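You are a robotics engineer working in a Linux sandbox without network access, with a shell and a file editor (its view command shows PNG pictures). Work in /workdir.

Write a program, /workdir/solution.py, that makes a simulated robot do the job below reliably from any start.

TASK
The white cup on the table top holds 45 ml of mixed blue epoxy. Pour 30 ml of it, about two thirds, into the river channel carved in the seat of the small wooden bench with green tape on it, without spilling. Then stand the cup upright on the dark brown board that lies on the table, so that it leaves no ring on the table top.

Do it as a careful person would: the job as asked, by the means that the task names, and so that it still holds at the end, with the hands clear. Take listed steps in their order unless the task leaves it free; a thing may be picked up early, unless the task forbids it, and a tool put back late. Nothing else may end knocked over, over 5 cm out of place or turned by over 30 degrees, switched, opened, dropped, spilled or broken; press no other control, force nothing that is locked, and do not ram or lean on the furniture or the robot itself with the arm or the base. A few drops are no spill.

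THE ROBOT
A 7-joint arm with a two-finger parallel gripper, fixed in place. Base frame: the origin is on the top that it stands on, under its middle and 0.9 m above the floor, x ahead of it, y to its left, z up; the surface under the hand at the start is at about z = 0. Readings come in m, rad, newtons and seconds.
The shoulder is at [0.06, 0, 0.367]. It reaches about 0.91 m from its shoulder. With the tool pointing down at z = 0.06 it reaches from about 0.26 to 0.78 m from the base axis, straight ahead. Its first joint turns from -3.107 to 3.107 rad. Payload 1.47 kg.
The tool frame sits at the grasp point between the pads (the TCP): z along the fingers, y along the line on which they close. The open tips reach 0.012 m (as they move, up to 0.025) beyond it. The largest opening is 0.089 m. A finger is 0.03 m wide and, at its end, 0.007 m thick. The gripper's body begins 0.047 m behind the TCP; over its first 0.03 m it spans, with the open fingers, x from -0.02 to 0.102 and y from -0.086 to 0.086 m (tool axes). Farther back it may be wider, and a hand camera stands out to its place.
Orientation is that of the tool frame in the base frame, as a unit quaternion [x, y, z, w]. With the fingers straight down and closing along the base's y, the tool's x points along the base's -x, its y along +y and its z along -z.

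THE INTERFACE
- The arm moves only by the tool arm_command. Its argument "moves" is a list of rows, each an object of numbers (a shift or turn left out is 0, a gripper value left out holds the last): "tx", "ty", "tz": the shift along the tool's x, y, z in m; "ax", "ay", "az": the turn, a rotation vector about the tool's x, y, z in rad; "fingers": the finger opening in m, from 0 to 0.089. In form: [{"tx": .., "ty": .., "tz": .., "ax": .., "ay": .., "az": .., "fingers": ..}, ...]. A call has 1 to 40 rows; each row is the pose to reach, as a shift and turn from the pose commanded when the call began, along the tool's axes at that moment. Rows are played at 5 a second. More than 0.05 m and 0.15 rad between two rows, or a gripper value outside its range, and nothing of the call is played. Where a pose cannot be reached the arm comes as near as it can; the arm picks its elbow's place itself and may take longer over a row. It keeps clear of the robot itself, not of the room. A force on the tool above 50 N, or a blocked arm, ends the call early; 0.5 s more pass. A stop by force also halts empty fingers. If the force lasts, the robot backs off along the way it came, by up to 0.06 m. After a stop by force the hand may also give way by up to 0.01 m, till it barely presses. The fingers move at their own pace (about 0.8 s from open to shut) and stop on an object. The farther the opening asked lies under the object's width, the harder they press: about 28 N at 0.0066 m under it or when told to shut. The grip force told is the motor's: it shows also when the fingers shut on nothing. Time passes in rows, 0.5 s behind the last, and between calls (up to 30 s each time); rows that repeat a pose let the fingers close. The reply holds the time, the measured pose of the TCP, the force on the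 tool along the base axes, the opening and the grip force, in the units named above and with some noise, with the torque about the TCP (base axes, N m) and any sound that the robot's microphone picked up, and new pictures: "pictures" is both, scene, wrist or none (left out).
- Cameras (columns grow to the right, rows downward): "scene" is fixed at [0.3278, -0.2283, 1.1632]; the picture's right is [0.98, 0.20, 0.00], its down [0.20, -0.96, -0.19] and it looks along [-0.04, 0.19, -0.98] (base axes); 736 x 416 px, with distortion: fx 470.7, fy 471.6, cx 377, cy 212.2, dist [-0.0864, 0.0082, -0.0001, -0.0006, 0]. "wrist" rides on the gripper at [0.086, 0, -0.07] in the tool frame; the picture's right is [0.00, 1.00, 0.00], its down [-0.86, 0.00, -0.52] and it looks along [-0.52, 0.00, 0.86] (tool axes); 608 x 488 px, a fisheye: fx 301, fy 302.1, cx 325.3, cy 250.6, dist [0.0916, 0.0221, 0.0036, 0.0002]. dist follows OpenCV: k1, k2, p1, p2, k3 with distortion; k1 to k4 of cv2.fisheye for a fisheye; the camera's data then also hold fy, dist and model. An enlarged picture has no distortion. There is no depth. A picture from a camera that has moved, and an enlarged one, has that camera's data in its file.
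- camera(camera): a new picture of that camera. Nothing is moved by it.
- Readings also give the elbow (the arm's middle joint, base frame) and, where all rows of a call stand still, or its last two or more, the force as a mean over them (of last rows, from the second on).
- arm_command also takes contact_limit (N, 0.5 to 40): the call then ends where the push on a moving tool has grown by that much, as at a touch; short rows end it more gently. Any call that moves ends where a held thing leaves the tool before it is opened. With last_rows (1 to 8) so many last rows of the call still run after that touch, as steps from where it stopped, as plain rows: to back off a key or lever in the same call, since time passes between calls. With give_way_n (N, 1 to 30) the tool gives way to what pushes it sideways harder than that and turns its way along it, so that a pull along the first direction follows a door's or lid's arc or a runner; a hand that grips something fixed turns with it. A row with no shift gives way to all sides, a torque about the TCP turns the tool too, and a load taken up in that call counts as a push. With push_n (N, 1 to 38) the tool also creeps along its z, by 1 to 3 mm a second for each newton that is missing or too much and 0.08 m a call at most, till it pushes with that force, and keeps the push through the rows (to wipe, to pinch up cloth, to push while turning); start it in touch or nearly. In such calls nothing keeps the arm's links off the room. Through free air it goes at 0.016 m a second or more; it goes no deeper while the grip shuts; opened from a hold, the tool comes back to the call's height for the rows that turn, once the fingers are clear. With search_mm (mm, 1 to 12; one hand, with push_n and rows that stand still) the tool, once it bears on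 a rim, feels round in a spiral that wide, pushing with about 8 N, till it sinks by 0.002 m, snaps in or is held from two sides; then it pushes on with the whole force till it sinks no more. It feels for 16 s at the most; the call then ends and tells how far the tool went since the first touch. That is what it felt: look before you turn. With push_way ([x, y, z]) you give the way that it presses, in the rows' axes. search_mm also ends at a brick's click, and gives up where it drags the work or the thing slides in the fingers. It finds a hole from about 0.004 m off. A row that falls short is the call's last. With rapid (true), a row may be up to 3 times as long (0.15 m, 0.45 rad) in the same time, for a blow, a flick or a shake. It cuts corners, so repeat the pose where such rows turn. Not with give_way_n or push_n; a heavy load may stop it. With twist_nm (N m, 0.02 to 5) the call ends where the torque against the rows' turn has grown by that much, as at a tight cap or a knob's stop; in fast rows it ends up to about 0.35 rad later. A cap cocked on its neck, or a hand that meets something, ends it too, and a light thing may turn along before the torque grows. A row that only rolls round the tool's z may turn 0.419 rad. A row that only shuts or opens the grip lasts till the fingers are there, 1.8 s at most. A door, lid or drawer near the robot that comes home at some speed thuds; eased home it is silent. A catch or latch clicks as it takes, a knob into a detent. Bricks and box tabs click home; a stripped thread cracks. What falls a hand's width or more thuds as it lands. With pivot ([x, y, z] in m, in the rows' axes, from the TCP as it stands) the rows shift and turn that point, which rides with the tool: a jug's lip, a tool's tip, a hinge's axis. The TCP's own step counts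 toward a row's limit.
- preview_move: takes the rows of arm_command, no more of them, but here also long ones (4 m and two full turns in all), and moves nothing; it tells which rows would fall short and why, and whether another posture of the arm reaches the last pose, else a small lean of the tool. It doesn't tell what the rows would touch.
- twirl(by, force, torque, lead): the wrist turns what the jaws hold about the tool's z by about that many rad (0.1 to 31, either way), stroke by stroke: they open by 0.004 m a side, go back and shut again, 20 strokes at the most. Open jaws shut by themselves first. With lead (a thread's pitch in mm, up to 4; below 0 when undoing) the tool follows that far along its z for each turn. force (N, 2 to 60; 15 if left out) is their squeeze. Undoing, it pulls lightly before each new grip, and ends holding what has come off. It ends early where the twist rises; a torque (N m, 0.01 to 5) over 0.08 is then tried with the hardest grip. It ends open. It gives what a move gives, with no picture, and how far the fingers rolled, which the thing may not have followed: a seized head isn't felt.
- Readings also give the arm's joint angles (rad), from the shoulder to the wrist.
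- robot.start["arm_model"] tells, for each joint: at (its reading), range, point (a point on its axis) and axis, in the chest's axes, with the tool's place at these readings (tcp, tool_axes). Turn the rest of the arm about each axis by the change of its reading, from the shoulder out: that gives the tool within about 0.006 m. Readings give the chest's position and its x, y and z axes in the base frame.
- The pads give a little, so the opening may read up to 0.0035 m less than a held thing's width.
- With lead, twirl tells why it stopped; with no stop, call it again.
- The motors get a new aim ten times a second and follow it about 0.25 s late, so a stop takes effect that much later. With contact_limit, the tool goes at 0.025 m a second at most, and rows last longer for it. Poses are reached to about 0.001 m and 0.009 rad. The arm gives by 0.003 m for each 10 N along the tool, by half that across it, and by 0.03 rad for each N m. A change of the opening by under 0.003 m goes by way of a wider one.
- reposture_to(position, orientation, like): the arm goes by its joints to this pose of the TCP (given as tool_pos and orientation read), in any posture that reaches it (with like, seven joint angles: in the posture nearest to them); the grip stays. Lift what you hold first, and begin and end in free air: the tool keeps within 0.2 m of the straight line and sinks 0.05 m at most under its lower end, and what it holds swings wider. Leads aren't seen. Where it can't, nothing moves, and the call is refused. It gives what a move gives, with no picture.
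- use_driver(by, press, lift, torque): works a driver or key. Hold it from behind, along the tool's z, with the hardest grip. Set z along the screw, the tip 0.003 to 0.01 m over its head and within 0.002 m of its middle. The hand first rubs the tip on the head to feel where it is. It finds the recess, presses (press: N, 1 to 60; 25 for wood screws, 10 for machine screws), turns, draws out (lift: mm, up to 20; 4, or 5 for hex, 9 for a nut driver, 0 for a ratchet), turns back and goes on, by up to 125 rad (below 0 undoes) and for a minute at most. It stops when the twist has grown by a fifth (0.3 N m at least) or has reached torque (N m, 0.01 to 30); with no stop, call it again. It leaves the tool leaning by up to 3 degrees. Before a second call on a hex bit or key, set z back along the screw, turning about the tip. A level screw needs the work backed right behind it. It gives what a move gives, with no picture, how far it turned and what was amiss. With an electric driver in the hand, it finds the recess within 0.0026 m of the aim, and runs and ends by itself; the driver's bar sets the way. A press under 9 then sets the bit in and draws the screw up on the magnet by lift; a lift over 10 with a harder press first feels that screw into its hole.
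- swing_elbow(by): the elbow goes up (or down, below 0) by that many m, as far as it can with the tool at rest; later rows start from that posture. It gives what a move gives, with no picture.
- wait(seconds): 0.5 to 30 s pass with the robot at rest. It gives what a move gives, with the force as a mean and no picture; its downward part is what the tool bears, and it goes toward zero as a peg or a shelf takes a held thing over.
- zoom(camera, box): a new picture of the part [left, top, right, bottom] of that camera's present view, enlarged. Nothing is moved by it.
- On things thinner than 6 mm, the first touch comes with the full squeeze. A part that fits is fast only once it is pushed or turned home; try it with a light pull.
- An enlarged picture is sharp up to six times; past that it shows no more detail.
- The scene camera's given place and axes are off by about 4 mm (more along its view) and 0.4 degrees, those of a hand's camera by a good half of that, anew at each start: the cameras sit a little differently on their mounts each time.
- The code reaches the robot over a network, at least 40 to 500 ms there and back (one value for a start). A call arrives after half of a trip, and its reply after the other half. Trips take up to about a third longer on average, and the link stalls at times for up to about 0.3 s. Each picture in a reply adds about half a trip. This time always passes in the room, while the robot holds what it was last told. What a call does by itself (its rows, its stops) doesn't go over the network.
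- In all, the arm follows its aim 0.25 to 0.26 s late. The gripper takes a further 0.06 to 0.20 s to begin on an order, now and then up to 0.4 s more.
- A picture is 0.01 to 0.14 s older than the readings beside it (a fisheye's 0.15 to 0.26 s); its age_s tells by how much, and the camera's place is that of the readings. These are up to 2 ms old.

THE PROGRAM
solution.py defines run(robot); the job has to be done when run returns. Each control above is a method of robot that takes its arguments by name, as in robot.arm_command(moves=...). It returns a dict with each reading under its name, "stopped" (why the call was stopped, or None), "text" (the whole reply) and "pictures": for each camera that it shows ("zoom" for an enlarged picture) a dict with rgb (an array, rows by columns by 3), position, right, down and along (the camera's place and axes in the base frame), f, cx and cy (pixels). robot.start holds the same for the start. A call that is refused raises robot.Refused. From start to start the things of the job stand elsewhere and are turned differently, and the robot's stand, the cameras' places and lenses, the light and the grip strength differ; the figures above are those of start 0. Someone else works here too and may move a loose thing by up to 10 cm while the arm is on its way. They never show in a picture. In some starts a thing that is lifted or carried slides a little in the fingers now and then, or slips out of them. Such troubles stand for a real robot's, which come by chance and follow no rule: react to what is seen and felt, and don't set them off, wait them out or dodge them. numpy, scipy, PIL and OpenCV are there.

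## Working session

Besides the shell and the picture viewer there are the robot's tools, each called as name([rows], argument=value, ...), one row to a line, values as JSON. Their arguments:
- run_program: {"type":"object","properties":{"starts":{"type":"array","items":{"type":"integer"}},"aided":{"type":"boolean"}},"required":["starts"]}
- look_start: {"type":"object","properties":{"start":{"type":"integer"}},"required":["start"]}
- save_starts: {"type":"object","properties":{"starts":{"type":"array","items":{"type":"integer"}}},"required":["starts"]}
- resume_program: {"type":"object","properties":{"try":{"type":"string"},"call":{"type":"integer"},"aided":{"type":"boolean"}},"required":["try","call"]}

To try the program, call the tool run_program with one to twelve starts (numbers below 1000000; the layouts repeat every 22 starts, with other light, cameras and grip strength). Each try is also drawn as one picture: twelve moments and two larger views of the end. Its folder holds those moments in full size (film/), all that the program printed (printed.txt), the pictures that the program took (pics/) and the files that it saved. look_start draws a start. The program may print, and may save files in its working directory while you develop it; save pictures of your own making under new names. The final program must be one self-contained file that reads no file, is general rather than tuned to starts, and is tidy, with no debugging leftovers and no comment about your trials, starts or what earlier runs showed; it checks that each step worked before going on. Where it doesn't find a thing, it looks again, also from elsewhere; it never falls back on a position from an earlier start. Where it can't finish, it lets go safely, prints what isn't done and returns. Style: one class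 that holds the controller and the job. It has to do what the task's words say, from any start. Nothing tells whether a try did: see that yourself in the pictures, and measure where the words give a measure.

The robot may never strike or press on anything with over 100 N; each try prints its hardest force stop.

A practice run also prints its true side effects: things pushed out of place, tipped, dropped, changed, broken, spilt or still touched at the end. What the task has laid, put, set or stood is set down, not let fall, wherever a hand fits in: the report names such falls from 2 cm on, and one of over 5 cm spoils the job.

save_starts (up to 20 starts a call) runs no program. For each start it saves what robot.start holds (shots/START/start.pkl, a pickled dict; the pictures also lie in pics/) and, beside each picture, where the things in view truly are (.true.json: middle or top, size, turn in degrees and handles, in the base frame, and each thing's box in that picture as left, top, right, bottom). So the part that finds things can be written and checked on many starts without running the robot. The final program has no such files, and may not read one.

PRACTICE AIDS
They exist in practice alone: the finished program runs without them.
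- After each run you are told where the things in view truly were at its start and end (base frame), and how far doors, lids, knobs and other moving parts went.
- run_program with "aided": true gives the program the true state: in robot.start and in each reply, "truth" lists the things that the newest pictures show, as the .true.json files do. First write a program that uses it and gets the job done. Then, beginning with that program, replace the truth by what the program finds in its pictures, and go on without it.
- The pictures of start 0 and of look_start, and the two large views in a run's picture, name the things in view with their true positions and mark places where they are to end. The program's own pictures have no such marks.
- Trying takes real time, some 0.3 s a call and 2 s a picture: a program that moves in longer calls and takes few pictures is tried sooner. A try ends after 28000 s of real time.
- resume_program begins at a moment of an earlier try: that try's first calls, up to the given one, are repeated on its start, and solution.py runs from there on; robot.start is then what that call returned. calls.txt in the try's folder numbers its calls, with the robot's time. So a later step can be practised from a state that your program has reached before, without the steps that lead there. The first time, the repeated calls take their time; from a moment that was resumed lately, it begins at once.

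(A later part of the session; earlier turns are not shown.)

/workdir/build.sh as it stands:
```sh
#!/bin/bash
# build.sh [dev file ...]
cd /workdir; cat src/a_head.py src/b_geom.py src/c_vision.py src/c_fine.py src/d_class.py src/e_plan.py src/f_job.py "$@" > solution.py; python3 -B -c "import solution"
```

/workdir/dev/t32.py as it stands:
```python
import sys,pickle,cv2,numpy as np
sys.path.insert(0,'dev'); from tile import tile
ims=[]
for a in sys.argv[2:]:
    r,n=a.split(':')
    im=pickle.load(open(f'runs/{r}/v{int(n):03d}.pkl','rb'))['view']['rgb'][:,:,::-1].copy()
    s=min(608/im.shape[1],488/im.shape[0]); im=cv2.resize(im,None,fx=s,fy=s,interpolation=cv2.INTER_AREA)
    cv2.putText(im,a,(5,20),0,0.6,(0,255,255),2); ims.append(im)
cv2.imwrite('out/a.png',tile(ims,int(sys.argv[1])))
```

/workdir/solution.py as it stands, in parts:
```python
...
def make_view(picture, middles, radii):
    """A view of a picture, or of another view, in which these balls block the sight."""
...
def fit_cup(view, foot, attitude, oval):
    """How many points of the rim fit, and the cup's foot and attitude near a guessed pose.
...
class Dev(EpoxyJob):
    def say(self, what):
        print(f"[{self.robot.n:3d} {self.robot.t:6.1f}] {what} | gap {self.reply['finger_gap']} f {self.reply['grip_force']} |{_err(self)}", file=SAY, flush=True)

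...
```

run_program(starts=[100,102,104,107], aided=true)

```text
start 100: the program ran to its end; ended at 135 s after 75 calls; force stops 0; side effects: none; picture: runs/044_start100/film.png
truly, at the start (base frame, m): mixing cup middle [0.3, -0.468, 0.047], turned -172.0 degrees; model bench middle [0.55, -0.642, 0.1], turned -136.0 degrees; walnut offcut middle [0.19, -0.624, 0.01], turned 23.0 degrees; rasp disc middle [0.124, -0.205, 0.101], turned to 0.0 degrees (shut 0.0, open 360.0); long tape strip middle [0.469, -0.643, 0.178], turned -136.0 degrees
truly, at the end (base frame, m): mixing cup middle [0.189, -0.625, 0.066], turned -169.0 degrees; model bench middle [0.55, -0.642, 0.1], turned -136.0 degrees; walnut offcut middle [0.19, -0.624, 0.01], turned 23.0 degrees; long tape strip middle [0.469, -0.643, 0.178], turned -136.0 degrees; short tape strip middle [0.587, -0.517, 0.183], turned -136.0 degrees
truly, parts that move: rasp disc turns from 0 (shut) to 360 (open) degrees: 0 at the start, 0 to 0 on the way, 0 at the end; grinder switch slides from 0 (shut) to 12 (open) mm: 0 at the start, 0 to 0 on the way, 0 at the end; cam clamp lever turns from 0 (shut) to 90 (open) degrees: 0 at the start, 0 to 0 on the way, 0 at the end
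   volume law 15.2 -> 16.4 reading [(17.6, 90)]
LEVEL 18.7 oval 0.001 (120) own 16.4
Poured about 29 ml into the channel.
The cup stands on the board.

start 102: the program ran to its end; ended at 218 s after 93 calls; force stops 0; side effects: none; picture: runs/044_start102/film.png
truly, at the start (base frame, m): mixing cup middle [0.465, 0.027, 0.047], turned 48.0 degrees; model bench middle [0.336, -0.379, 0.1], turned 72.0 degrees; walnut offcut middle [0.292, 0.319, 0.01], turned 72.0 degrees
truly, at the end (base frame, m): mixing cup middle [0.31, 0.312, 0.066], turned 119.0 degrees; model bench middle [0.336, -0.379, 0.1], turned 72.0 degrees; walnut offcut middle [0.292, 0.319, 0.01], turned 72.0 degrees
truly, parts that move: rasp disc turns from 0 (shut) to 360 (open) degrees: 0 at the start, 0 to 0 on the way, 0 at the end; cam clamp lever turns from 0 (shut) to 90 (open) degrees: 0 at the start, 0 to 0 on the way, 0 at the end; tape tail turns from -8 (shut) to 120 (open) degrees: 0 at the start, 0 to 0 on the way, 0 at the end; clamp drawer slides from 0 (shut) to 380 (open) mm: 0 at the start, 0 to 0 on the way, 0 at the end
   volume law 12.1 -> 21.9 reading [(24.4, 86)]
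   volume law 10.2 -> 11.4 reading [(12.5, 91)]
LEVEL 13.4 oval -0.001 (119) own 11.4
Poured about 34 ml into the channel.
The cup stands on the board.

start 104: the program ran to its end; ended at 202 s after 94 calls; force stops 0; side effects: none; picture: runs/044_start104/film.png
truly, at the start (base frame, m): mixing cup middle [0.239, 0.287, 0.047], turned -141.0 degrees; model bench middle [0.49, 0.183, 0.1], turned 129.0 degrees; walnut offcut middle [0.266, 0.615, 0.01], turned 90.0 degrees; long tape strip middle [0.501, 0.27, 0.178], turned 129.0 degrees
truly, at the end (base frame, m): mixing cup middle [0.228, 0.615, 0.066], turned -78.0 degrees; model bench middle [0.49, 0.183, 0.1], turned 129.0 degrees; walnut offcut middle [0.266, 0.615, 0.01], turned 90.0 degrees
truly, parts that move: cam clamp lever turns from 0 (shut) to 90 (open) degrees: 0 at the start, 0 to 0 on the way, 0 at the end; rasp disc turns from 0 (shut) to 360 (open) degrees: 0 at the start, 0 to 0 on the way, 0 at the end; grinder switch slides from 0 (shut) to 12 (open) mm: 0 at the start, 0 to 0 on the way, 0 at the end; tape tail turns from -8 (shut) to 120 (open) degrees: 0 at the start, 0 to 0 on the way, 0 at the end
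   volume law 15.4 -> 17.7 reading [(19.9, 83)]
   volume law 14.4 -> 16.0 reading [(17.6, 87)]
LEVEL 17.3 oval 0.000 (120) own 16.0
Poured about 29 ml into the channel.
The cup stands on the board.

start 107: the program ran to its end; ended at 157 s after 74 calls; force stops 0; side effects: none; picture: runs/044_start107/film.png
truly, at the start (base frame, m): mixing cup middle [0.493, 0.012, 0.047], turned 49.0 degrees; model bench middle [0.225, -0.301, 0.1], turned 150.0 degrees; walnut offcut middle [0.346, 0.069, 0.01], turned -168.0 degrees
truly, at the end (base frame, m): mixing cup middle [0.342, 0.067, 0.066], turned -13.0 degrees; model bench middle [0.225, -0.301, 0.1], turned 150.0 degrees; walnut offcut middle [0.346, 0.069, 0.01], turned -168.0 degrees; long tape strip middle [0.202, -0.209, 0.178], turned 150.0 degrees; short tape strip middle [0.359, -0.303, 0.183], turned 150.0 degrees
truly, parts that move: rasp disc turns from 0 (shut) to 360 (open) degrees: 0 at the start, 0 to 0 on the way, 0 at the end; cam clamp lever turns from 0 (shut) to 90 (open) degrees: 0 at the start, 0 to 0 on the way, 0 at the end; grinder switch slides from 0 (shut) to 12 (open) mm: 0 at the start, 0 to 0 on the way, 0 at the end
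   volume law 16.4 -> 17.4 reading [(18.4, 57)]
LEVEL 16.6 oval -0.001 (111) own 17.4
Poured about 28 ml into the channel.
The cup stands on the board.
```

```bash
cd /workdir; ./build.sh; grep gauge runs/044_start102/say.txt | cut -c1-140; cat > dev/t49.py <<'EOF'
import sys,glob,pickle,re,numpy as np
sys.path.insert(0,'.')
import solution
from solution import *
def load(f):
    d=pickle.load(open(f,'rb')); d['view']=make_view(d['view'],np.array([[9.,9,9]]),np.array([0.01])); return d
LAST={}
_s=solution.settle
def st(m,g,sc,s):
    x,c=_s(m,g,sc,s); LAST['r']=m(x); return x,c
solution.settle=st
for run in sorted(sum([glob.glob(f'runs/{a}*') for a in sys.argv[1:]],[])):
    ns=[int(l[1:4]) for l in open(run+'/say.txt') if 'gauge' in l]
    print(run)
    for n in ns[:8]:
        d=load(f'{run}/v{n:03d}.pkl')
        att=d['R']@d['hold'][1].T; foot=d['pos']-att@d['hold'][0]
        o=f"  {n} f {d['force']} true {d['truth']['mixing cup']['tilt']}"
        for ov in (0,0.025,0.05):
            c,f,a=fit_cup(d['view'],foot,att,ov); r=LAST['r']
            o+=f" | {np.degrees(np.arccos(a[2,2])):5.1f} n {c:3d} q {np.exp(-(r/0.0002)**2/2).sum():5.1f}"
        print(o)
EOF
python3 dev/t49.py 044 034_start36 034_start18 037_start100 038_start102
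```

```text
[ 10   30.2] gauge hold [-9.5 -0.4 57.2] up [ 0.961 -0.001 -0.278] | gap 0.089 f 0.2 | held [-0.6 -0.6 -0.1] tilt 0.1/0 bench -2.5 2.7 0.1 b
[ 19   45.0] gauge hold [-7.4  0.1 58.2] up [ 0.97   0.003 -0.244] | gap 0.0805 f 0.8 | held [0.1 0.1 1.4] tilt 1.8/0 bench -2.5 2.7 0.1 boa
[ 26   53.9] gauge hold [-8.  -0.1 58.3] up [ 0.97   0.016 -0.242] | gap 0.08 f 0.4 | held [-0.3 -0.3  0.6] tilt 0.7/1 bench -2.5 2.7 0.1 bo
[ 30   62.8] gauge hold [-7.9 -0.5 60.2] up [ 0.971  0.013 -0.237] | gap 0.0802 f 0.8 | held [-0.3 -0.2  0.6] tilt 44.7/45 bench -2.5 2.7 0.
[ 33   69.0] gauge hold [-9.1 -0.8 60.5] up [ 0.967  0.013 -0.255] | gap 0.0802 f 0.6 | held [-1.4 -0.  -0.7] tilt 64.1/64 bench 0.5 2.7 0.9
[ 38   86.9] gauge hold [-11.4  -0.4  60.3] up [ 0.981  0.036 -0.192] | gap 0.0802 f 0.6 | held [-2.8  0.8 -0.1] tilt 76.4/77 bench 0.5 2.7 
[ 41  103.8] gauge hold [-8.2 -0.5 60.1] up [ 0.968  0.014 -0.249] | gap 0.0802 f 0.6 | held [-0.1 -0.9 -0.1] tilt 81.0/81 bench 0.5 2.7 0.9
[ 47  120.5] gauge hold [-8.5  0.4 59.5] up [ 0.969  0.029 -0.245] | gap 0.0804 f 0.6 | held [-1.   0.2  0.9] tilt 1.0/1 bench 0.5 2.7 0.9 b
[ 49  120.5] gauge hold [-8.5  0.4 59.5] up [ 0.969  0.031 -0.246] | gap 0.0804 f 0.6 | held [-1.   0.2  0.9] tilt 1.1/1 bench 0.5 2.7 0.9 b
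[ 51  126.0] gauge hold [-8.  -0.8 60.3] up [ 0.972  0.017 -0.232] | gap 0.0804 f 0.8 | held [ 0.4  0.3 -0.3] tilt 45.7/46 bench 0.5 2.7 0.9
[ 54  132.7] gauge hold [-8.6 -0.8 60.5] up [ 0.968  0.007 -0.252] | gap 0.0804 f 1.1 | held [-0.9 -0.  -0.6] tilt 74.3/74 bench 0.5 3.2 0.9
[ 57  142.8] gauge hold [-7.5 -0.9 59.3] up [ 0.974  0.017 -0.225] | gap 0.0804 f 0.6 | held [ 0.2 -1.  -0.3] tilt 79.2/79 bench 0.5 3.2 0.9
[ 60  158.0] gauge hold [-8.5 -0.9 60.1] up [ 0.969  0.013 -0.248] | gap 0.0804 f 0.5 | held [-1.3 -0.2 -0.4] tilt 81.7/81 bench 0.5 3.2 0.9
[ 65  173.3] gauge hold [-8.4 -0.2 59.1] up [ 0.97   0.029 -0.242] | gap 0.0803 f 1.0 | held [-0.6  0.7  1.1] tilt 0.7/1 bench 0.5 3.2 0.9 b
[ 73  187.7] gauge hold [-6.6 -1.2 59.8] up [ 0.968  0.019 -0.251] | gap 0.0803 f 1.1 | held [0.4 1.5 0.1] tilt 1.4/1 bench 0.5 3.2 0.9 boar
[ 76  190.6] gauge hold [-7.1 -1.2 59.5] up [ 0.968  0.019 -0.252] | gap 0.0803 f 1.0 | held [0.2 0.6 0.4] tilt 1.3/1 bench 0.5 3.2 0.9 boar
[ 80  196.8] gauge hold [-6.6 -1.4 57.4] up [ 0.969  0.029 -0.247] | gap 0.0804 f 0.7 | held [-0.1  1.   1.4] tilt 1.4/0 bench 0.5 3.2 0.9 b
runs/034_start18
  10 f 0.0 true 0 |   0.4 n 120 q 152.0 |   1.6 n 120 q  98.7 |   3.3 n 120 q  89.4
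  15 f 2.5 true 0 |   2.2 n 117 q  98.4 |   0.6 n 119 q 143.1 |   1.2 n 120 q 120.2
  21 f 2.4 true 1 |   2.3 n 119 q  90.5 |   0.5 n 120 q 129.3 |   1.1 n 118 q 126.3
  23 f 2.7 true 44 |  44.6 n 117 q 107.7 |  44.7 n 118 q 135.5 |  44.9 n 118 q 143.2
  26 f 2.6 true 64 |  63.8 n 106 q  78.9 |  63.9 n 109 q  82.0 |  64.1 n 109 q 106.5
  30 f 2.6 true 78 |  77.1 n 111 q  70.9 |  77.0 n 111 q  68.4 |  77.8 n 105 q  80.2
  33 f 2.4 true 80 |  80.6 n 108 q  74.7 |  80.9 n 111 q 116.1 |  80.9 n 110 q  97.2
  38 f 2.2 true 1 |   2.6 n 120 q  91.4 |   0.8 n 120 q 132.5 |   0.8 n 120 q 125.1
runs/034_start36
  10 f 0.0 true 0 |   0.5 n 120 q 141.6 |   2.2 n 119 q  99.6 |   4.1 n 118 q  85.4
  15 f 1.9 true 0 |   1.5 n 119 q 102.3 |   0.5 n 119 q 151.3 |   1.8 n 119 q 128.8
  21 f 1.9 true 1 |   1.7 n 118 q 104.7 |   1.5 n 117 q 144.3 |   2.5 n 117 q 110.8
  23 f 1.7 true 45 |  45.1 n 103 q  73.8 |  45.3 n 107 q  72.8 |  45.4 n 105 q 109.7
  26 f 2.2 true 64 |  63.7 n  83 q  91.1 |  63.3 n  78 q  64.0 |  63.6 n  93 q  90.6
  31 f 1.4 true 75 |  77.7 n  79 q  50.4 |  76.9 n  67 q  45.2 |  75.0 n  66 q  83.9
  34 f 1.3 true 77 |  79.4 n  78 q  51.4 |  77.4 n  60 q  94.8 |  77.7 n  71 q  73.8
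  39 f 1.7 true 1 |   1.3 n 106 q 103.7 |   0.7 n 112 q 125.7 |   1.0 n 110 q  96.6
runs/037_start100
  10 f 0.1 true 0 |   0.4 n 117 q 136.9 |   1.5 n 103 q 111.3 |   3.2 n 107 q  85.1
  17 f 1.0 true 0 |   3.1 n 111 q  82.7 |   1.0 n 103 q 114.5 |   0.5 n 119 q 132.1
  23 f 0.9 true 1 |   2.5 n 118 q  93.3 |   0.2 n 119 q 101.6 |   1.4 n 119 q 132.9
  25 f 0.9 true 45 |  44.8 n  97 q  87.9 |  44.4 n 105 q  92.9 |  45.4 n  95 q 102.1
  31 f 0.9 true 64 |  63.6 n 119 q  90.1 |  63.4 n 119 q  92.0 |  63.4 n 118 q 100.4
  35 f 0.8 true 79 |  78.5 n 113 q  64.0 |  78.5 n 116 q  75.2 |  78.0 n 110 q  76.2
  39 f 0.1 true 80 |  79.7 n 110 q  73.5 |  79.3 n 109 q  74.5 |  79.1 n 106 q  66.0
  46 f 0.4 true 2 |   1.9 n 117 q  82.9 |   0.5 n 118 q 101.0 |   2.0 n 118 q 136.9
runs/038_start102
  10 f 0.2 true 0 |   0.2 n 119 q 153.0 |   1.3 n 119 q 100.7 |   3.5 n 120 q  85.5
  15 f 2.7 true 0 |   2.5 n 119 q  92.4 |   0.3 n 118 q 137.7 |   0.9 n 120 q 137.8
  21 f 2.0 true 4 |   2.3 n 117 q 110.3 |   3.7 n 117 q 135.7 |   5.1 n 114 q 103.2
  23 f 2.4 true 46 |  45.3 n  69 q  79.1 |  45.6 n  71 q  82.4 |  45.5 n  74 q  94.2
  26 f 2.2 true 64 |  63.7 n  91 q  99.8 |  63.9 n 100 q 116.7 |  64.1 n 100 q 101.4
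  37 f 5.8 true 78 |  77.5 n  81 q  87.7 |  77.7 n  89 q 105.1 |  77.9 n  94 q 118.0
  40 f 6.1 true 80 |  79.4 n  79 q  82.2 |  79.6 n  89 q 100.2 |  79.7 n  97 q 123.1
  45 f 6.8 true 0 |   4.2 n 118 q  85.8 |   2.0 n 119 q  90.2 |   0.7 n 119 q 131.1
runs/044_start100
  10 f 0.1 true 0 |   0.3 n 118 q 141.3 |   1.6 n 112 q 108.0 |   3.4 n 110 q  83.8
  17 f 0.0 true 0 |   0.3 n 117 q 138.0 |   1.5 n 104 q 117.1 |   3.3 n 108 q  87.1
  21 f 0.4 true 0 |   0.4 n 117 q 135.4 |   1.3 n 104 q 108.3 |   3.2 n 108 q  86.8
  27 f 0.7 true 1 |   1.6 n 115 q 107.0 |   0.3 n 118 q 140.6 |   1.2 n 109 q 103.8
  31 f 0.6 true 45 |  44.8 n  98 q  87.8 |  44.8 n  97 q 107.0 |  45.6 n 100 q 117.7
  35 f 0.8 true 63 |  62.6 n 117 q  82.4 |  62.6 n 116 q 101.6 |  62.9 n 119 q 126.4
  39 f 0.6 true 79 |  78.5 n 108 q  64.4 |  78.4 n 106 q  81.9 |  78.5 n 107 q 111.1
  42 f 0.2 true 80 |  79.7 n 108 q  70.9 |  79.8 n 106 q  87.1 |  79.8 n 107 q 102.8
runs/044_start102
  10 f 0.2 true 0 |   0.1 n 119 q 156.0 |   1.7 n 118 q 101.6 |   3.5 n 119 q  89.2
  19 f 0.8 true 0 |   0.2 n 120 q 149.8 |   1.8 n 118 q 117.5 |   3.6 n 118 q  88.8
  26 f 0.4 true 1 |   1.3 n 114 q 131.0 |   0.7 n 113 q 121.4 |   2.4 n 115 q  90.2
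  30 f 0.8 true 45 |  45.1 n  71 q  72.3 |  44.8 n  70 q  81.7 |  44.4 n  86 q 100.4
  33 f 0.6 true 64 |  63.7 n 106 q 121.5 |  64.1 n  98 q 101.8 |  63.9 n  98 q  66.6
  38 f 0.6 true 77 |  77.6 n 100 q 104.6 |  78.2 n  79 q  87.3 |  78.5 n  70 q  77.9
  41 f 0.6 true 81 |  80.4 n  83 q  66.2 |  81.3 n  86 q  91.7 |  81.7 n  69 q  74.2
  47 f 0.6 true 1 |   1.8 n 118 q 118.2 |   1.0 n 114 q 116.2 |   1.9 n 118 q  91.3
runs/044_start104
  10 f 0.1 true 0 |   0.6 n 113 q 135.7 |   1.4 n 112 q 117.7 |   3.5 n 114 q  87.5
  17 f 0.1 true 0 |   0.6 n 118 q 136.2 |   1.2 n 109 q 119.3 |   3.0 n 112 q  85.5
  22 f 0.4 true 1 |   1.4 n 119 q 150.1 |   2.1 n 117 q 133.0 |   3.7 n 118 q  89.7
  30 f 0.4 true 1 |   1.5 n 118 q 136.2 |   0.4 n 117 q 122.2 |   2.0 n 118 q  89.0
  32 f 0.6 true 44 |  43.9 n  97 q  98.9 |  44.1 n  96 q 111.8 |  43.9 n  86 q  97.0
  35 f 0.8 true 64 |  63.5 n 105 q 100.6 |  63.1 n  97 q  79.6 |  63.3 n 101 q 106.0
  40 f 0.4 true 79 |  78.3 n  93 q 110.8 |  78.3 n  90 q 101.5 |  78.8 n  77 q  87.4
  43 f 1.0 true 80 |  79.8 n  92 q 107.2 |  79.8 n  94 q 105.9 |  80.4 n  84 q  90.3
runs/044_start107
  10 f 0.1 true 0 |   0.4 n 119 q 147.1 |   1.1 n  93 q 110.0 |   3.7 n 118 q  76.3
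  17 f 0.1 true 0 |   0.4 n 120 q 145.1 |   1.2 n  97 q 112.1 |   2.0 n  86 q  97.8
  22 f 0.9 true 1 |   0.8 n 120 q 137.3 |   1.8 n 104 q 108.6 |   4.0 n 116 q  77.7
  29 f 0.7 true 1 |   0.5 n 117 q 145.1 |   0.9 n 116 q 110.0 |   2.8 n 116 q  85.0
  31 f 0.4 true 43 |  43.1 n 119 q  93.7 |  43.2 n 115 q 110.3 |  43.2 n 114 q  92.1
  35 f 0.8 true 64 |  63.5 n 104 q  82.0 |  63.9 n  99 q  83.1 |  63.7 n 100 q  76.3
  39 f 1.1 true 77 |  76.5 n  95 q  58.6 |  77.5 n  94 q  78.1 |  77.4 n  99 q  92.3
  42 f 0.5 true 80 |  79.6 n  99 q  95.6 |  79.4 n 102 q  66.3 |  79.8 n 106 q  94.9
```

```bash
cd /workdir; python3 dev/t32.py 3 044_start102:38 044_start102:41 044_start102:48 044_start102:57 044_start102:60 044_start102:66; sed -n 22,36p runs/044_start102/log.txt | cut -c1-140
```

```text
36 85.1 wait gap 0.0802 f 0.8 pos [0.3325, -0.3441, 0.3016] F [1.8, 0.4, -0.8] [([0.324, -0.332, 0.298], 77)]
37 86.9 wait gap 0.0802 f 0.6 pos [0.3325, -0.3441, 0.3016] F [0.5, -0.7, 0.5] [([0.324, -0.332, 0.298], 77)]
39 95.0 arm_command gap 0.0802 f 0.8 pos [0.3355, -0.3447, 0.3045] F [0.9, -0.5, 0.6] [([0.326, -0.332, 0.302], 81)]
40 103.8 wait gap 0.0802 f 0.6 pos [0.3355, -0.3447, 0.3044] F [0.2, 0.2, -0.5] [([0.326, -0.332, 0.302], 81)]
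42 110.1 arm_command gap 0.0802 f 0.8 pos [0.3311, -0.3334, 0.2875] F [0.6, 0.0, -0.3] [([0.323, -0.323, 0.28], 55)]
43 112.3 wait gap 0.0802 f 0.8 pos [0.3311, -0.3333, 0.2874] F [0.1, 0.2, -0.4] [([0.323, -0.323, 0.28], 55)]
44 116.4 arm_command gap 0.0802 f 0.0 pos [0.3316, -0.3424, 0.3153] F [-0.2, 0.2, -0.3] [([0.324, -0.343, 0.302], 1)]
45 117.7 wait gap 0.0804 f 0.8 pos [0.3316, -0.3425, 0.3155] F [0.6, 0.2, 0.4] [([0.324, -0.343, 0.302], 1)]
46 120.5 wait gap 0.0804 f 0.6 pos [0.3316, -0.3425, 0.3154] F [0.4, 0.3, -0.1] [([0.324, -0.343, 0.302], 1)]
50 126.0 arm_command gap 0.0804 f 0.8 pos [0.3307, -0.3302, 0.2847] F [-0.5, -0.6, 1.1] [([0.323, -0.321, 0.275], 46)]
52 131.4 arm_command gap 0.0804 f 0.5 pos [0.3315, -0.3409, 0.2992] F [-0.3, -0.4, 0.6] [([0.323, -0.329, 0.295], 74)]
53 132.7 wait gap 0.0804 f 1.1 pos [0.3317, -0.3411, 0.2988] F [-0.2, 0.1, -0.5] [([0.323, -0.329, 0.295], 74)]
55 141.0 arm_command gap 0.0804 f 0.7 pos [0.3319, -0.3438, 0.304] F [-0.3, 0.7, -0.3] [([0.324, -0.331, 0.301], 79)]
56 142.8 wait gap 0.0804 f 0.6 pos [0.332, -0.3437, 0.3039] F [0.7, -0.8, 0.1] [([0.324, -0.331, 0.301], 79)]
58 149.2 arm_command gap 0.0804 f 0.5 pos [0.3302, -0.3453, 0.3032] F [-0.4, 0.1, 0.3] [([0.322, -0.333, 0.301], 81)]
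```

View /workdir/out/a.png

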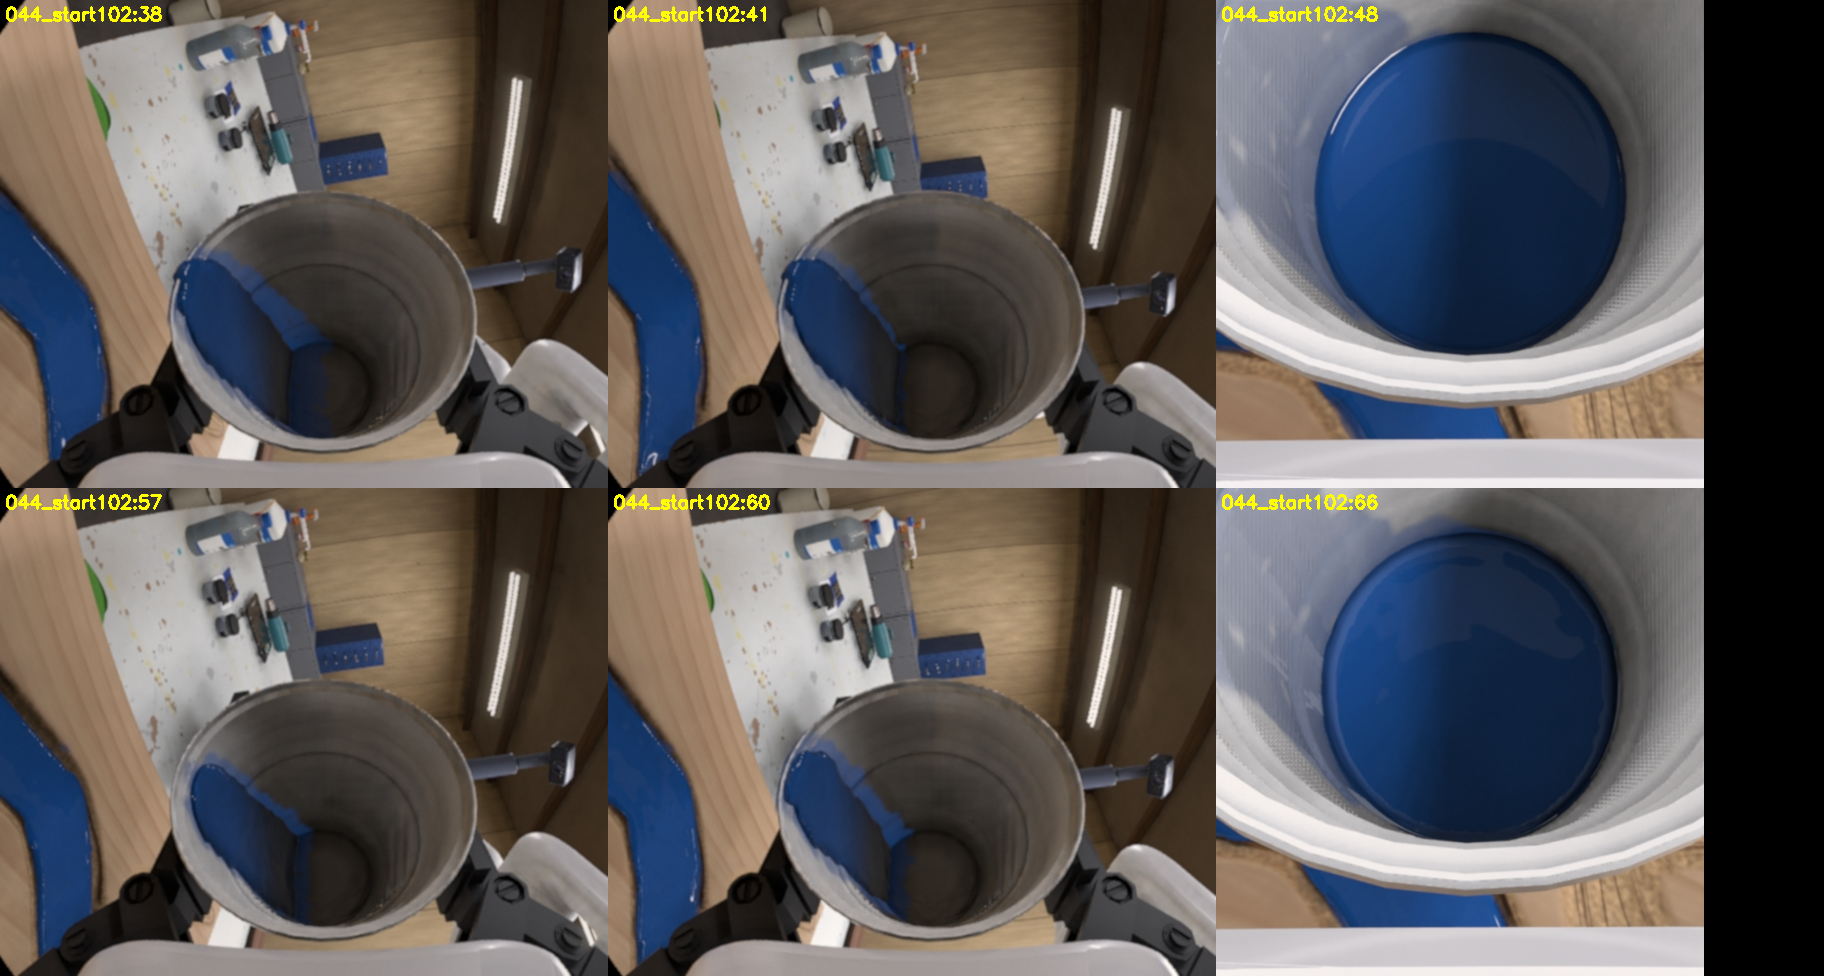

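```bash
cd /workdir; ls; wc -l src/*.py solution.py; cat build.sh
```

```text
build.sh
dev
out
pics
runs
shots
solution.py
src
start0
    91 src/a_head.py
   274 src/b_geom.py
   251 src/c_fine.py
   216 src/c_vision.py
   279 src/d_class.py
   174 src/e_plan.py
   266 src/f_job.py
  1551 solution.py
  3102 total
#!/bin/bash
# build.sh [dev file ...]
cd /workdir; cat src/a_head.py src/b_geom.py src/c_vision.py src/c_fine.py src/d_class.py src/e_plan.py src/f_job.py "$@" > solution.py; python3 -B -c "import solution"
```

```bash
cd /workdir; cat src/a_head.py src/b_geom.py
```

```text
"""Pour 30 ml of epoxy into the bench's river channel, then stand the cup on the dark board."""

from contextlib import suppress

import cv2
import numpy as np
from scipy import fft, ndimage
from scipy.optimize import least_squares
from scipy.spatial.transform import Rotation, Slerp

# Lengths are in m, angles in rad and volumes in ml. A place on the table is (x, y, yaw).
UP = np.array([0.0, 0.0, 1.0])
DEG = np.pi / 180

# The cup. Its frame has the origin under the middle of its foot and z along its axis.
CUP_HEIGHT, RIM_RADIUS, FOOT_RADIUS, TAPER = 0.094, 0.0436, 0.028, 0.16
RIDGE_DEPTH, RIDGE_RADIUS = 0.0332, 0.0363
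FULL_ML, POUR_ML = 45.0, 30.0
# Height and radius of the epoxy's surface in the full cup, and how they change with each ml.
POOL_FULL, POOL_PER_ML = np.array([0.0209, 0.02969]), np.array([0.000417, 0.000063])
# Edges (+) and plain bands (-) of the lip: how far inside and below its outer edge, and a weight.
RIM_EDGES = ((0, 0, 0.5), (0.00154, 0.0015, 0.5), (0.00225, 0.00235, -0.4), (0.00296, 0.0032, 0.4),
             (0.0044, 0.0032, -0.4))

# The bench and the board. Their frames have the origin in the middle and x along the length.
SEAT_HALF, SEAT_HEIGHT = np.array([0.148, 0.072]), 0.2
CHANNEL = np.array([(-0.126, -0.071), (-0.104, -0.041), (-0.076, -0.019), (-0.041, -0.003),
                    (-0.002, 0.007), (0.029, -0.004), (0.054, -0.028), (0.074, -0.051),
                    (0.089, -0.071)])
CHANNEL_HALF, CHANNEL_DEPTH = 0.018, 0.0095
BOARD_HALF, BOARD_HEIGHT = np.array([0.177, 0.0365]), 0.019

# The grip: the fingers lie nearly level, and the tapered cup hangs between the pads' upper edges.
# It is soft and would crack, so it is only lightly squeezed. The grip is never changed in the air,
# as a small change of the opening goes by way of a wider one.
GRIP_HEIGHT = 0.071
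GRIP_IN_TOOL = np.array([0.015, 0.0, 0.005])
PITCHES = np.array([16, 25, 35]) * DEG
OPEN, SHUT = 0.089, 0.076
# Empty fingers read a grip force (N) under this.
NO_FORCE = 0.35
# By what share the cup narrows between the pads, at these grip forces.
GRIP_FORCES, OVALS = (2.5, 8), (0.025, 0.062)
STANDOFF = 0.05
CARRY_HEIGHT = 0.255
CLEAR_HEIGHT = 0.355

# The pour: the tilt at which so many ml stay in the cup after a dwell of so many seconds.
LEFT_ML = (6, 11, 15, 20, 26, 33, 45)
TILTS = np.array([83.6, 81.4, 79.9, 78.2, 75.9, 73.1, 68]) * DEG
DWELL = 8
# The cup is tipped over one finger, so that its weight does not twist it between the pads.
POUR_SIDE = 90 * DEG
AIM_TILT, DRIP_TILT, LAST_TILT = 45 * DEG, 55 * DEG, 83 * DEG
# The first pour aims a little short, as more can be added but none taken back.
SHORT_ML, TOLERANCE_ML = 0.4, 2.5

# The robot as rows of balls: (joint, from, to, radius), from the shoulder with all joints at zero.
LINKS = (
    (0, (0, 0, -0.22), (0, 0, 0), 0.06),
    (1, (0, 0.085, 0), (0, 0.085, 0.12), 0.05),
    (2, (0, 0, 0.13), (0.0525, 0, 0.293), 0.055),
    (2, (0.0525, -0.07, 0.293), (0.0525, -0.07, 0.293), 0.055),
    (3, (-0.025, -0.07, 0.37), (-0.025, -0.07, 0.37), 0.05),
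    (3, (-0.025, 0, 0.37), (-0.025, 0, 0.48), 0.05),
    (4, (-0.025, -0.04, 0.53), (-0.025, -0.065, 0.58), 0.036),
    (5, (-0.025, -0.055, 0.6355), (-0.025, 0.012, 0.6355), 0.048),
    (5, (-0.063, 0, 0.63), (-0.063, 0, 0.63), 0.05),
    (5, (-0.101, 0, 0.625), (-0.101, 0, 0.72), 0.049),
)
# The outline of an open finger as the hand's camera sees it, in the tool frame.
FINGER_EDGE = np.array([(0.0144, 0.053, -0.019), (0.0144, 0.0521, 0.011), (0.0144, 0.0452, 0.0118),
                        (-0.0146, 0.0444, 0.0113), (-0.0146, 0.0444, -0.019)])
# The hand as balls in the tool frame: (x, y, z, radius).
HAND = np.array([(0, 0, -0.08, 0.04), (0, 0, -0.12, 0.044), (0.086, 0, -0.075, 0.027),
                 (0.06, 0, -0.11, 0.025)]
                + [(0, side * y, z, r) for side in (-1, 1) for y, z, r in
                   ((0.046, 0.002, 0.017), (0.054, -0.025, 0.02), (0.066, -0.052, 0.022),
                    (0.05, -0.08, 0.022))])
CUP_BALLS = np.array([(0, 0, 0.034, 0.034), (0, 0, 0.066, 0.04)]
                     + [(r * np.cos(a), r * np.sin(a), z, 0.002)
                        for r, z in ((FOOT_RADIUS, 0.002), (RIM_RADIUS, CUP_HEIGHT))
                        for a in np.arange(8) * np.pi / 4])
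CUP_OUTLINE = np.vstack([CUP_BALLS, (0, 0, CUP_HEIGHT, 0.037)])
# The robot's own stand: a plate (middle, half sizes, top) and a mast with a box on top.
PLATE = ((-0.012, 0.04, 0.0), (0.14, 0.172), 0.1)
MAST = (-0.107, 0.169)
STRAIGHT_ELBOW, WRIST_LENGTH, WRIST_REACH = 0.4, 0.247, 0.72

# The space over the table in which other things may lie, as a grid of cells.
ROOM_CORNER, ROOM_CELL, ROOM_SHAPE = np.array([-0.4, -1.0, 0.005]), 0.0125, (124, 161, 20)


# ---------------------------------------------------------------- geometry

def wrap(angle):
    return (angle + np.pi) % (2 * np.pi) - np.pi


def heading(angle):
    """Level unit vectors at these angles from x."""
    angle = np.asarray(angle, float)
    return np.stack([np.cos(angle), np.sin(angle), np.zeros_like(angle)], -1)


def unit(vectors):
    return vectors / np.linalg.norm(vectors, axis=-1, keepdims=True)


def turn(vectors):
    """Rotation matrices of an array of rotation vectors."""
    vectors = np.asarray(vectors, float)
    return Rotation.from_rotvec(vectors.reshape(-1, 3)).as_matrix().reshape(*vectors.shape, 3)


def about_z(angle):
    return turn(np.asarray(angle, float)[..., None] * UP)


def rotate(matrices, vectors):
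    return (matrices @ np.asarray(vectors)[..., None])[..., 0]


def on_thing(place, local, height):
    """Base frame points of points (x, y) in the frame of a thing at this place."""
    c, s = np.cos(place[2]), np.sin(place[2])
    x, y = np.asarray(local)[..., 0], np.asarray(local)[..., 1]
    return np.stack([place[0] + c * x - s * y, place[1] + s * x + c * y, height + 0 * x], -1)


def in_thing(place, points):
    """The x and y of base frame points in the frame of a thing at this place."""
    c, s = np.cos(place[2]), np.sin(place[2])
    dx, dy = points[..., 0] - place[0], points[..., 1] - place[1]
    return c * dx + s * dy, c * dy - s * dx


def box_distance(points, place, half, top):
    """Signed distance from a box that stands on the table."""
    x, y = in_thing(place, points)
    out = np.stack([abs(x) - half[0], abs(y) - half[1], points[..., 2] - top])
    return np.sqrt((np.maximum(out, 0) ** 2).sum(0)) + np.minimum(out.max(0), 0)


def post_distance(points, middle, radius, bottom, top):
    """Signed distance from an upright cylinder."""
    side = np.hypot(points[..., 0] - middle[0], points[..., 1] - middle[1]) - radius
    end = np.maximum(points[..., 2] - top, bottom - points[..., 2])
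    return np.hypot(np.maximum(side, 0), np.maximum(end, 0)) + np.minimum(np.maximum(side, end), 0)


def steps(reach, step):
    return np.arange(-round(reach / step), round(reach / step) + 1) * step


def grid(half, step):
    """Points (x, y) that cover a rectangle about the origin, as rows by columns by 2."""
    return np.stack(np.meshgrid(steps(half[0], step), steps(half[1], step)), -1)


def ring(radius, height, count=48):
    return radius * heading(np.arange(count) * 2 * np.pi / count) + height * UP


def outline(half):
    """Points (x, y) round a rectangle about the origin, and the outward normal at each."""
    points, normals = [], []
    for normal in np.array([(1, 0), (0, 1), (-1, 0), (0, -1)]):
        along = abs(normal[::-1])
        points.append(normal * half + steps(half @ along - 0.006, 0.006)[:, None] * along)
        normals.append(normal + 0 * points[-1])
    return np.vstack(points), np.vstack(normals)


def pool_of(volume):
    """Height and radius of the epoxy's surface in the upright cup."""
    return POOL_FULL + POOL_PER_ML * (volume - FULL_ML)


def tilt_for(volume):
    """The tilt that leaves this much in the cup."""
    return np.interp(volume, LEFT_ML, TILTS)


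def left_at(tilt):
    """How much stays in the cup at this tilt."""
    return np.interp(-tilt, -TILTS, LEFT_ML)


def along_channel(share):
    """Point and direction of the channel's middle line, at a share of its length."""
    run = np.r_[0, np.cumsum(np.linalg.norm(np.diff(CHANNEL, axis=0), axis=1))]

    def point(s):
        return np.stack([np.interp(s, run / run[-1], column) for column in CHANNEL.T], -1)

    way = point(share + 0.04) - point(share - 0.04)
    return point(share), np.arctan2(way[..., 1], way[..., 0])


def along_board(board, point):
    """The spot for a cup, on the middle line of the board's top, that is nearest to a point."""
    return on_thing(board, (np.clip(in_thing(board, point)[0], -0.14, 0.14), 0), BOARD_HEIGHT)


def channel_distance(local):
    """Distance of points of the seat from the channel's middle line."""
    offsets, runs = local[..., None, :] - CHANNEL[:-1], np.diff(CHANNEL, axis=0)
    share = np.clip((offsets * runs).sum(-1) / (runs ** 2).sum(-1), 0, 1)
    return np.linalg.norm(offsets - share[..., None] * runs, axis=-1).min(-1)


def shortfall(value, enough):
    """0 where a margin is enough, rising to 1 where it is nil."""
    return np.maximum(1 - value / enough, 0) ** 2


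# ---------------------------------------------------------------- the arm's kinematics

def link_frames(arm, joints):
    """For rows of joint angles: each link's rotation and shift, and the joints' axes and points."""
    rotation = np.broadcast_to(np.eye(3), (len(joints), 3, 3))
    shift = np.zeros((len(joints), 3))
    frames, axes, points = [], [], []
    for axis, point, angle in zip(arm["axes"], arm["points"], joints.T):
        axes.append(rotation @ axis)
        points.append(rotation @ point + shift)
        cross = np.cross(np.eye(3), axis)
        angle = angle[:, None, None]
        rotation = rotation @ (np.eye(3) + np.sin(angle) * cross
                               + (1 - np.cos(angle)) * (cross @ cross))
        shift = points[-1] - rotation @ point
        frames.append((rotation, shift))
    return frames, np.stack(axes, 1), np.stack(points, 1)


def read_arm(start):
    """The arm's axes, tool and balls with all joints at zero, in the base frame."""
    model = start["arm_model"]
    axes = np.array(model["axis"])
    chest = np.array(start["chest position"])
    arm = {"axes": axes / np.linalg.norm(axes, axis=1, keepdims=True),
           "points": np.array(model["point"]) + chest}
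    frames, axes, points = link_frames(arm, -np.array([model["at"]]))
    rotation, shift = frames[-1][0][0], frames[-1][1][0]
    tool = Rotation.from_matrix(np.array(model["tool_axes"]).T).as_matrix()
    balls = np.array([(joint, *(points[0, 0] + middle), radius) for joint, a, b, radius in LINKS
                      for middle in np.linspace(a, b, 1 + int(np.ceil(
                          np.linalg.norm(np.subtract(a, b)) / 0.055)))])
    return {"axes": axes[0], "points": points[0], "limits": np.array(model["range"]),
            "tcp": rotation @ (model["tcp"] + chest) + shift, "tool": rotation @ tool,
            "owner": balls[:, 0].astype(int), "balls": balls[:, 1:]}


def tool_pose(arm, joints):
    rotation, shift = link_frames(arm, joints)[0][-1]
    return rotation @ arm["tcp"] + shift, rotation @ arm["tool"]


def step_toward(arm, joints, position, orientation, damping=1e-5):
    """The least joint motion toward tool poses, as the arm makes it, and the error before it."""
    frames, axes, points = link_frames(arm, joints)
    rotation, shift = frames[-1]
    tcp = rotation @ arm["tcp"] + shift
    off = orientation @ (rotation @ arm["tool"]).transpose(0, 2, 1)
    twist = np.stack([off[:, 2, 1] - off[:, 1, 2], off[:, 0, 2] - off[:, 2, 0],
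                      off[:, 1, 0] - off[:, 0, 1]], 1) / 2
    angle = np.arctan2(np.linalg.norm(twist, axis=1), (np.trace(off, axis1=1, axis2=2) - 1) / 2)
    twist *= (angle / np.maximum(np.sin(angle), 1e-9))[:, None]
    error = np.concatenate([position - tcp, twist], 1)
    effect = np.concatenate([np.cross(axes, tcp[:, None] - points), axes], 2)
    normal = effect.transpose(0, 2, 1) @ effect + damping * np.eye(6)
    motion = (effect @ np.linalg.solve(normal, error[..., None]))[..., 0]
    return np.clip(motion, -0.4, 0.4), np.linalg.norm(error[:, :3], axis=1) + 0.15 * angle


def body_balls(arm, joints, hand):
    """Middles of the links' balls, then of the hand's, for rows of joint angles; and the radii."""
    frames = link_frames(arm, joints)[0]
    in_zero = np.vstack([arm["balls"][:, :3], arm["tcp"] + hand[:, :3] @ arm["tool"].T])
    owner = np.r_[arm["owner"], np.full(len(hand), 6)]
    middles = [in_zero[owner == joint] @ rotation.transpose(0, 2, 1) + shift[:, None]
               for joint, (rotation, shift) in enumerate(frames)]
    return np.concatenate(middles, 1), np.r_[arm["balls"][:, 3], hand[:, 3]]


# ---------------------------------------------------------------- poses of the cup and the tool
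# A hold is the tool's (position, orientation) in the cup's frame. A path is (positions,
# orientations), with one row for each candidate and one column for each step.

def hold_at(pitch):
    """The hold with the fingers pointing this far below level and the camera above the cup."""
    c, s = np.cos(pitch), np.sin(pitch)
    orientation = np.array([[s, 0, c], [0, -1, 0], [c, 0, -s]])
    return GRIP_HEIGHT * UP - orientation @ GRIP_IN_TOOL, orientation


def lean_for(hold):
    """The turn about the cup's foot, as a vector, that keeps the wrist off the table."""
    return np.array([0, max(PITCHES[0] + np.arcsin(hold[1][2, 2]), 0), 0])


def tool_for(hold, foot, attitude):
    return foot + attitude @ hold[0], attitude @ hold[1]


def hand_with_cup(hold, balls=CUP_BALLS):
    return np.vstack([HAND, np.column_stack([(balls[:, :3] - hold[0]) @ hold[1], balls[:, 3]])])


def join(*paths):
    return tuple(np.concatenate(parts, 1) for parts in zip(*paths))


def backward(path):
    return path[0][:, ::-1], path[1][:, ::-1]


def lift_path(hold, foot, facing, heights):
    """The upright cup, at each of these heights over its foot's place."""
    feet = foot[:, None] * (1, 1, 0) + np.asarray(heights)[:, None] * UP
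    return tool_for(hold, feet, about_z(facing[:, None] + 0 * feet[..., 0]))


def leave_path(hold, foot, facing):
    """The open hand, from round the standing cup, back along its fingers and then up."""
    position, orientation = tool_for(hold, foot, about_z(facing))
    back = position[:, None] - orientation[:, None, :, 2] * np.linspace(0, STANDOFF, 3)[:, None]
    rise = np.linspace(0, 1, 6)[1:, None] * (CLEAR_HEIGHT - back[:, -1:, 2:]) * UP
    positions = np.concatenate([back, back[:, -1:] + rise], 1)
    return positions, np.repeat(orientation[:, None], positions.shape[1], 1)


def carry_path(hold, shoulder, foot, facing, to_foot, to_facing, lean=(0, 0, 0)):
    """The cup on an arc round the robot to each of some places, from upright to this lean."""
    share = np.linspace(0, 1, 15)[1:]

    def polar(point):
        x, y = point[..., 0] - shoulder[0], point[..., 1] - shoulder[1]
        return np.hypot(x, y), np.arctan2(y, x)

    def blend(a, b):
        return a + (b - a)[:, None] * share

    (radius, bearing), (to_radius, to_bearing) = polar(foot), polar(to_foot)
    bearings = blend(bearing, to_bearing)
    across = wrap(facing - bearing)
    facings = bearings + blend(across, across + wrap(to_facing - to_bearing - across))
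    feet = (shoulder * (1, 1, 0) + blend(radius, to_radius)[..., None] * heading(bearings)
            + blend(foot[2], to_foot[:, 2])[..., None] * UP)
    return tool_for(hold, feet, about_z(facings) @ turn(share[:, None] * lean))


def tilt_path(hold, target, way, facing, tilts):
    """The cup tipped toward `way` by each tilt, its lip over the target and as low as is safe."""
    tilts = np.asarray(tilts, float)
    attitude = (turn(heading(way + np.pi / 2)[:, None] * tilts[:, None])
                @ about_z(facing)[:, None])
    lip = RIM_RADIUS * heading(way - facing) + CUP_HEIGHT * UP
    balls = np.vstack([np.column_stack([hold[0] + HAND[:, :3] @ hold[1].T, HAND[:, 3]]), CUP_BALLS])
    lowest = (attitude[..., 2, :] @ balls[:, :3].T - balls[:, 3]).min(-1)
    gap = np.interp(tilts, (0, 50 * DEG), (CARRY_HEIGHT - SEAT_HEIGHT, 0.018))
    foot = target[:, None] - rotate(attitude, lip[:, None])
    foot[..., 2] = SEAT_HEIGHT + gap - lowest
    return tool_for(hold, foot, attitude)
```

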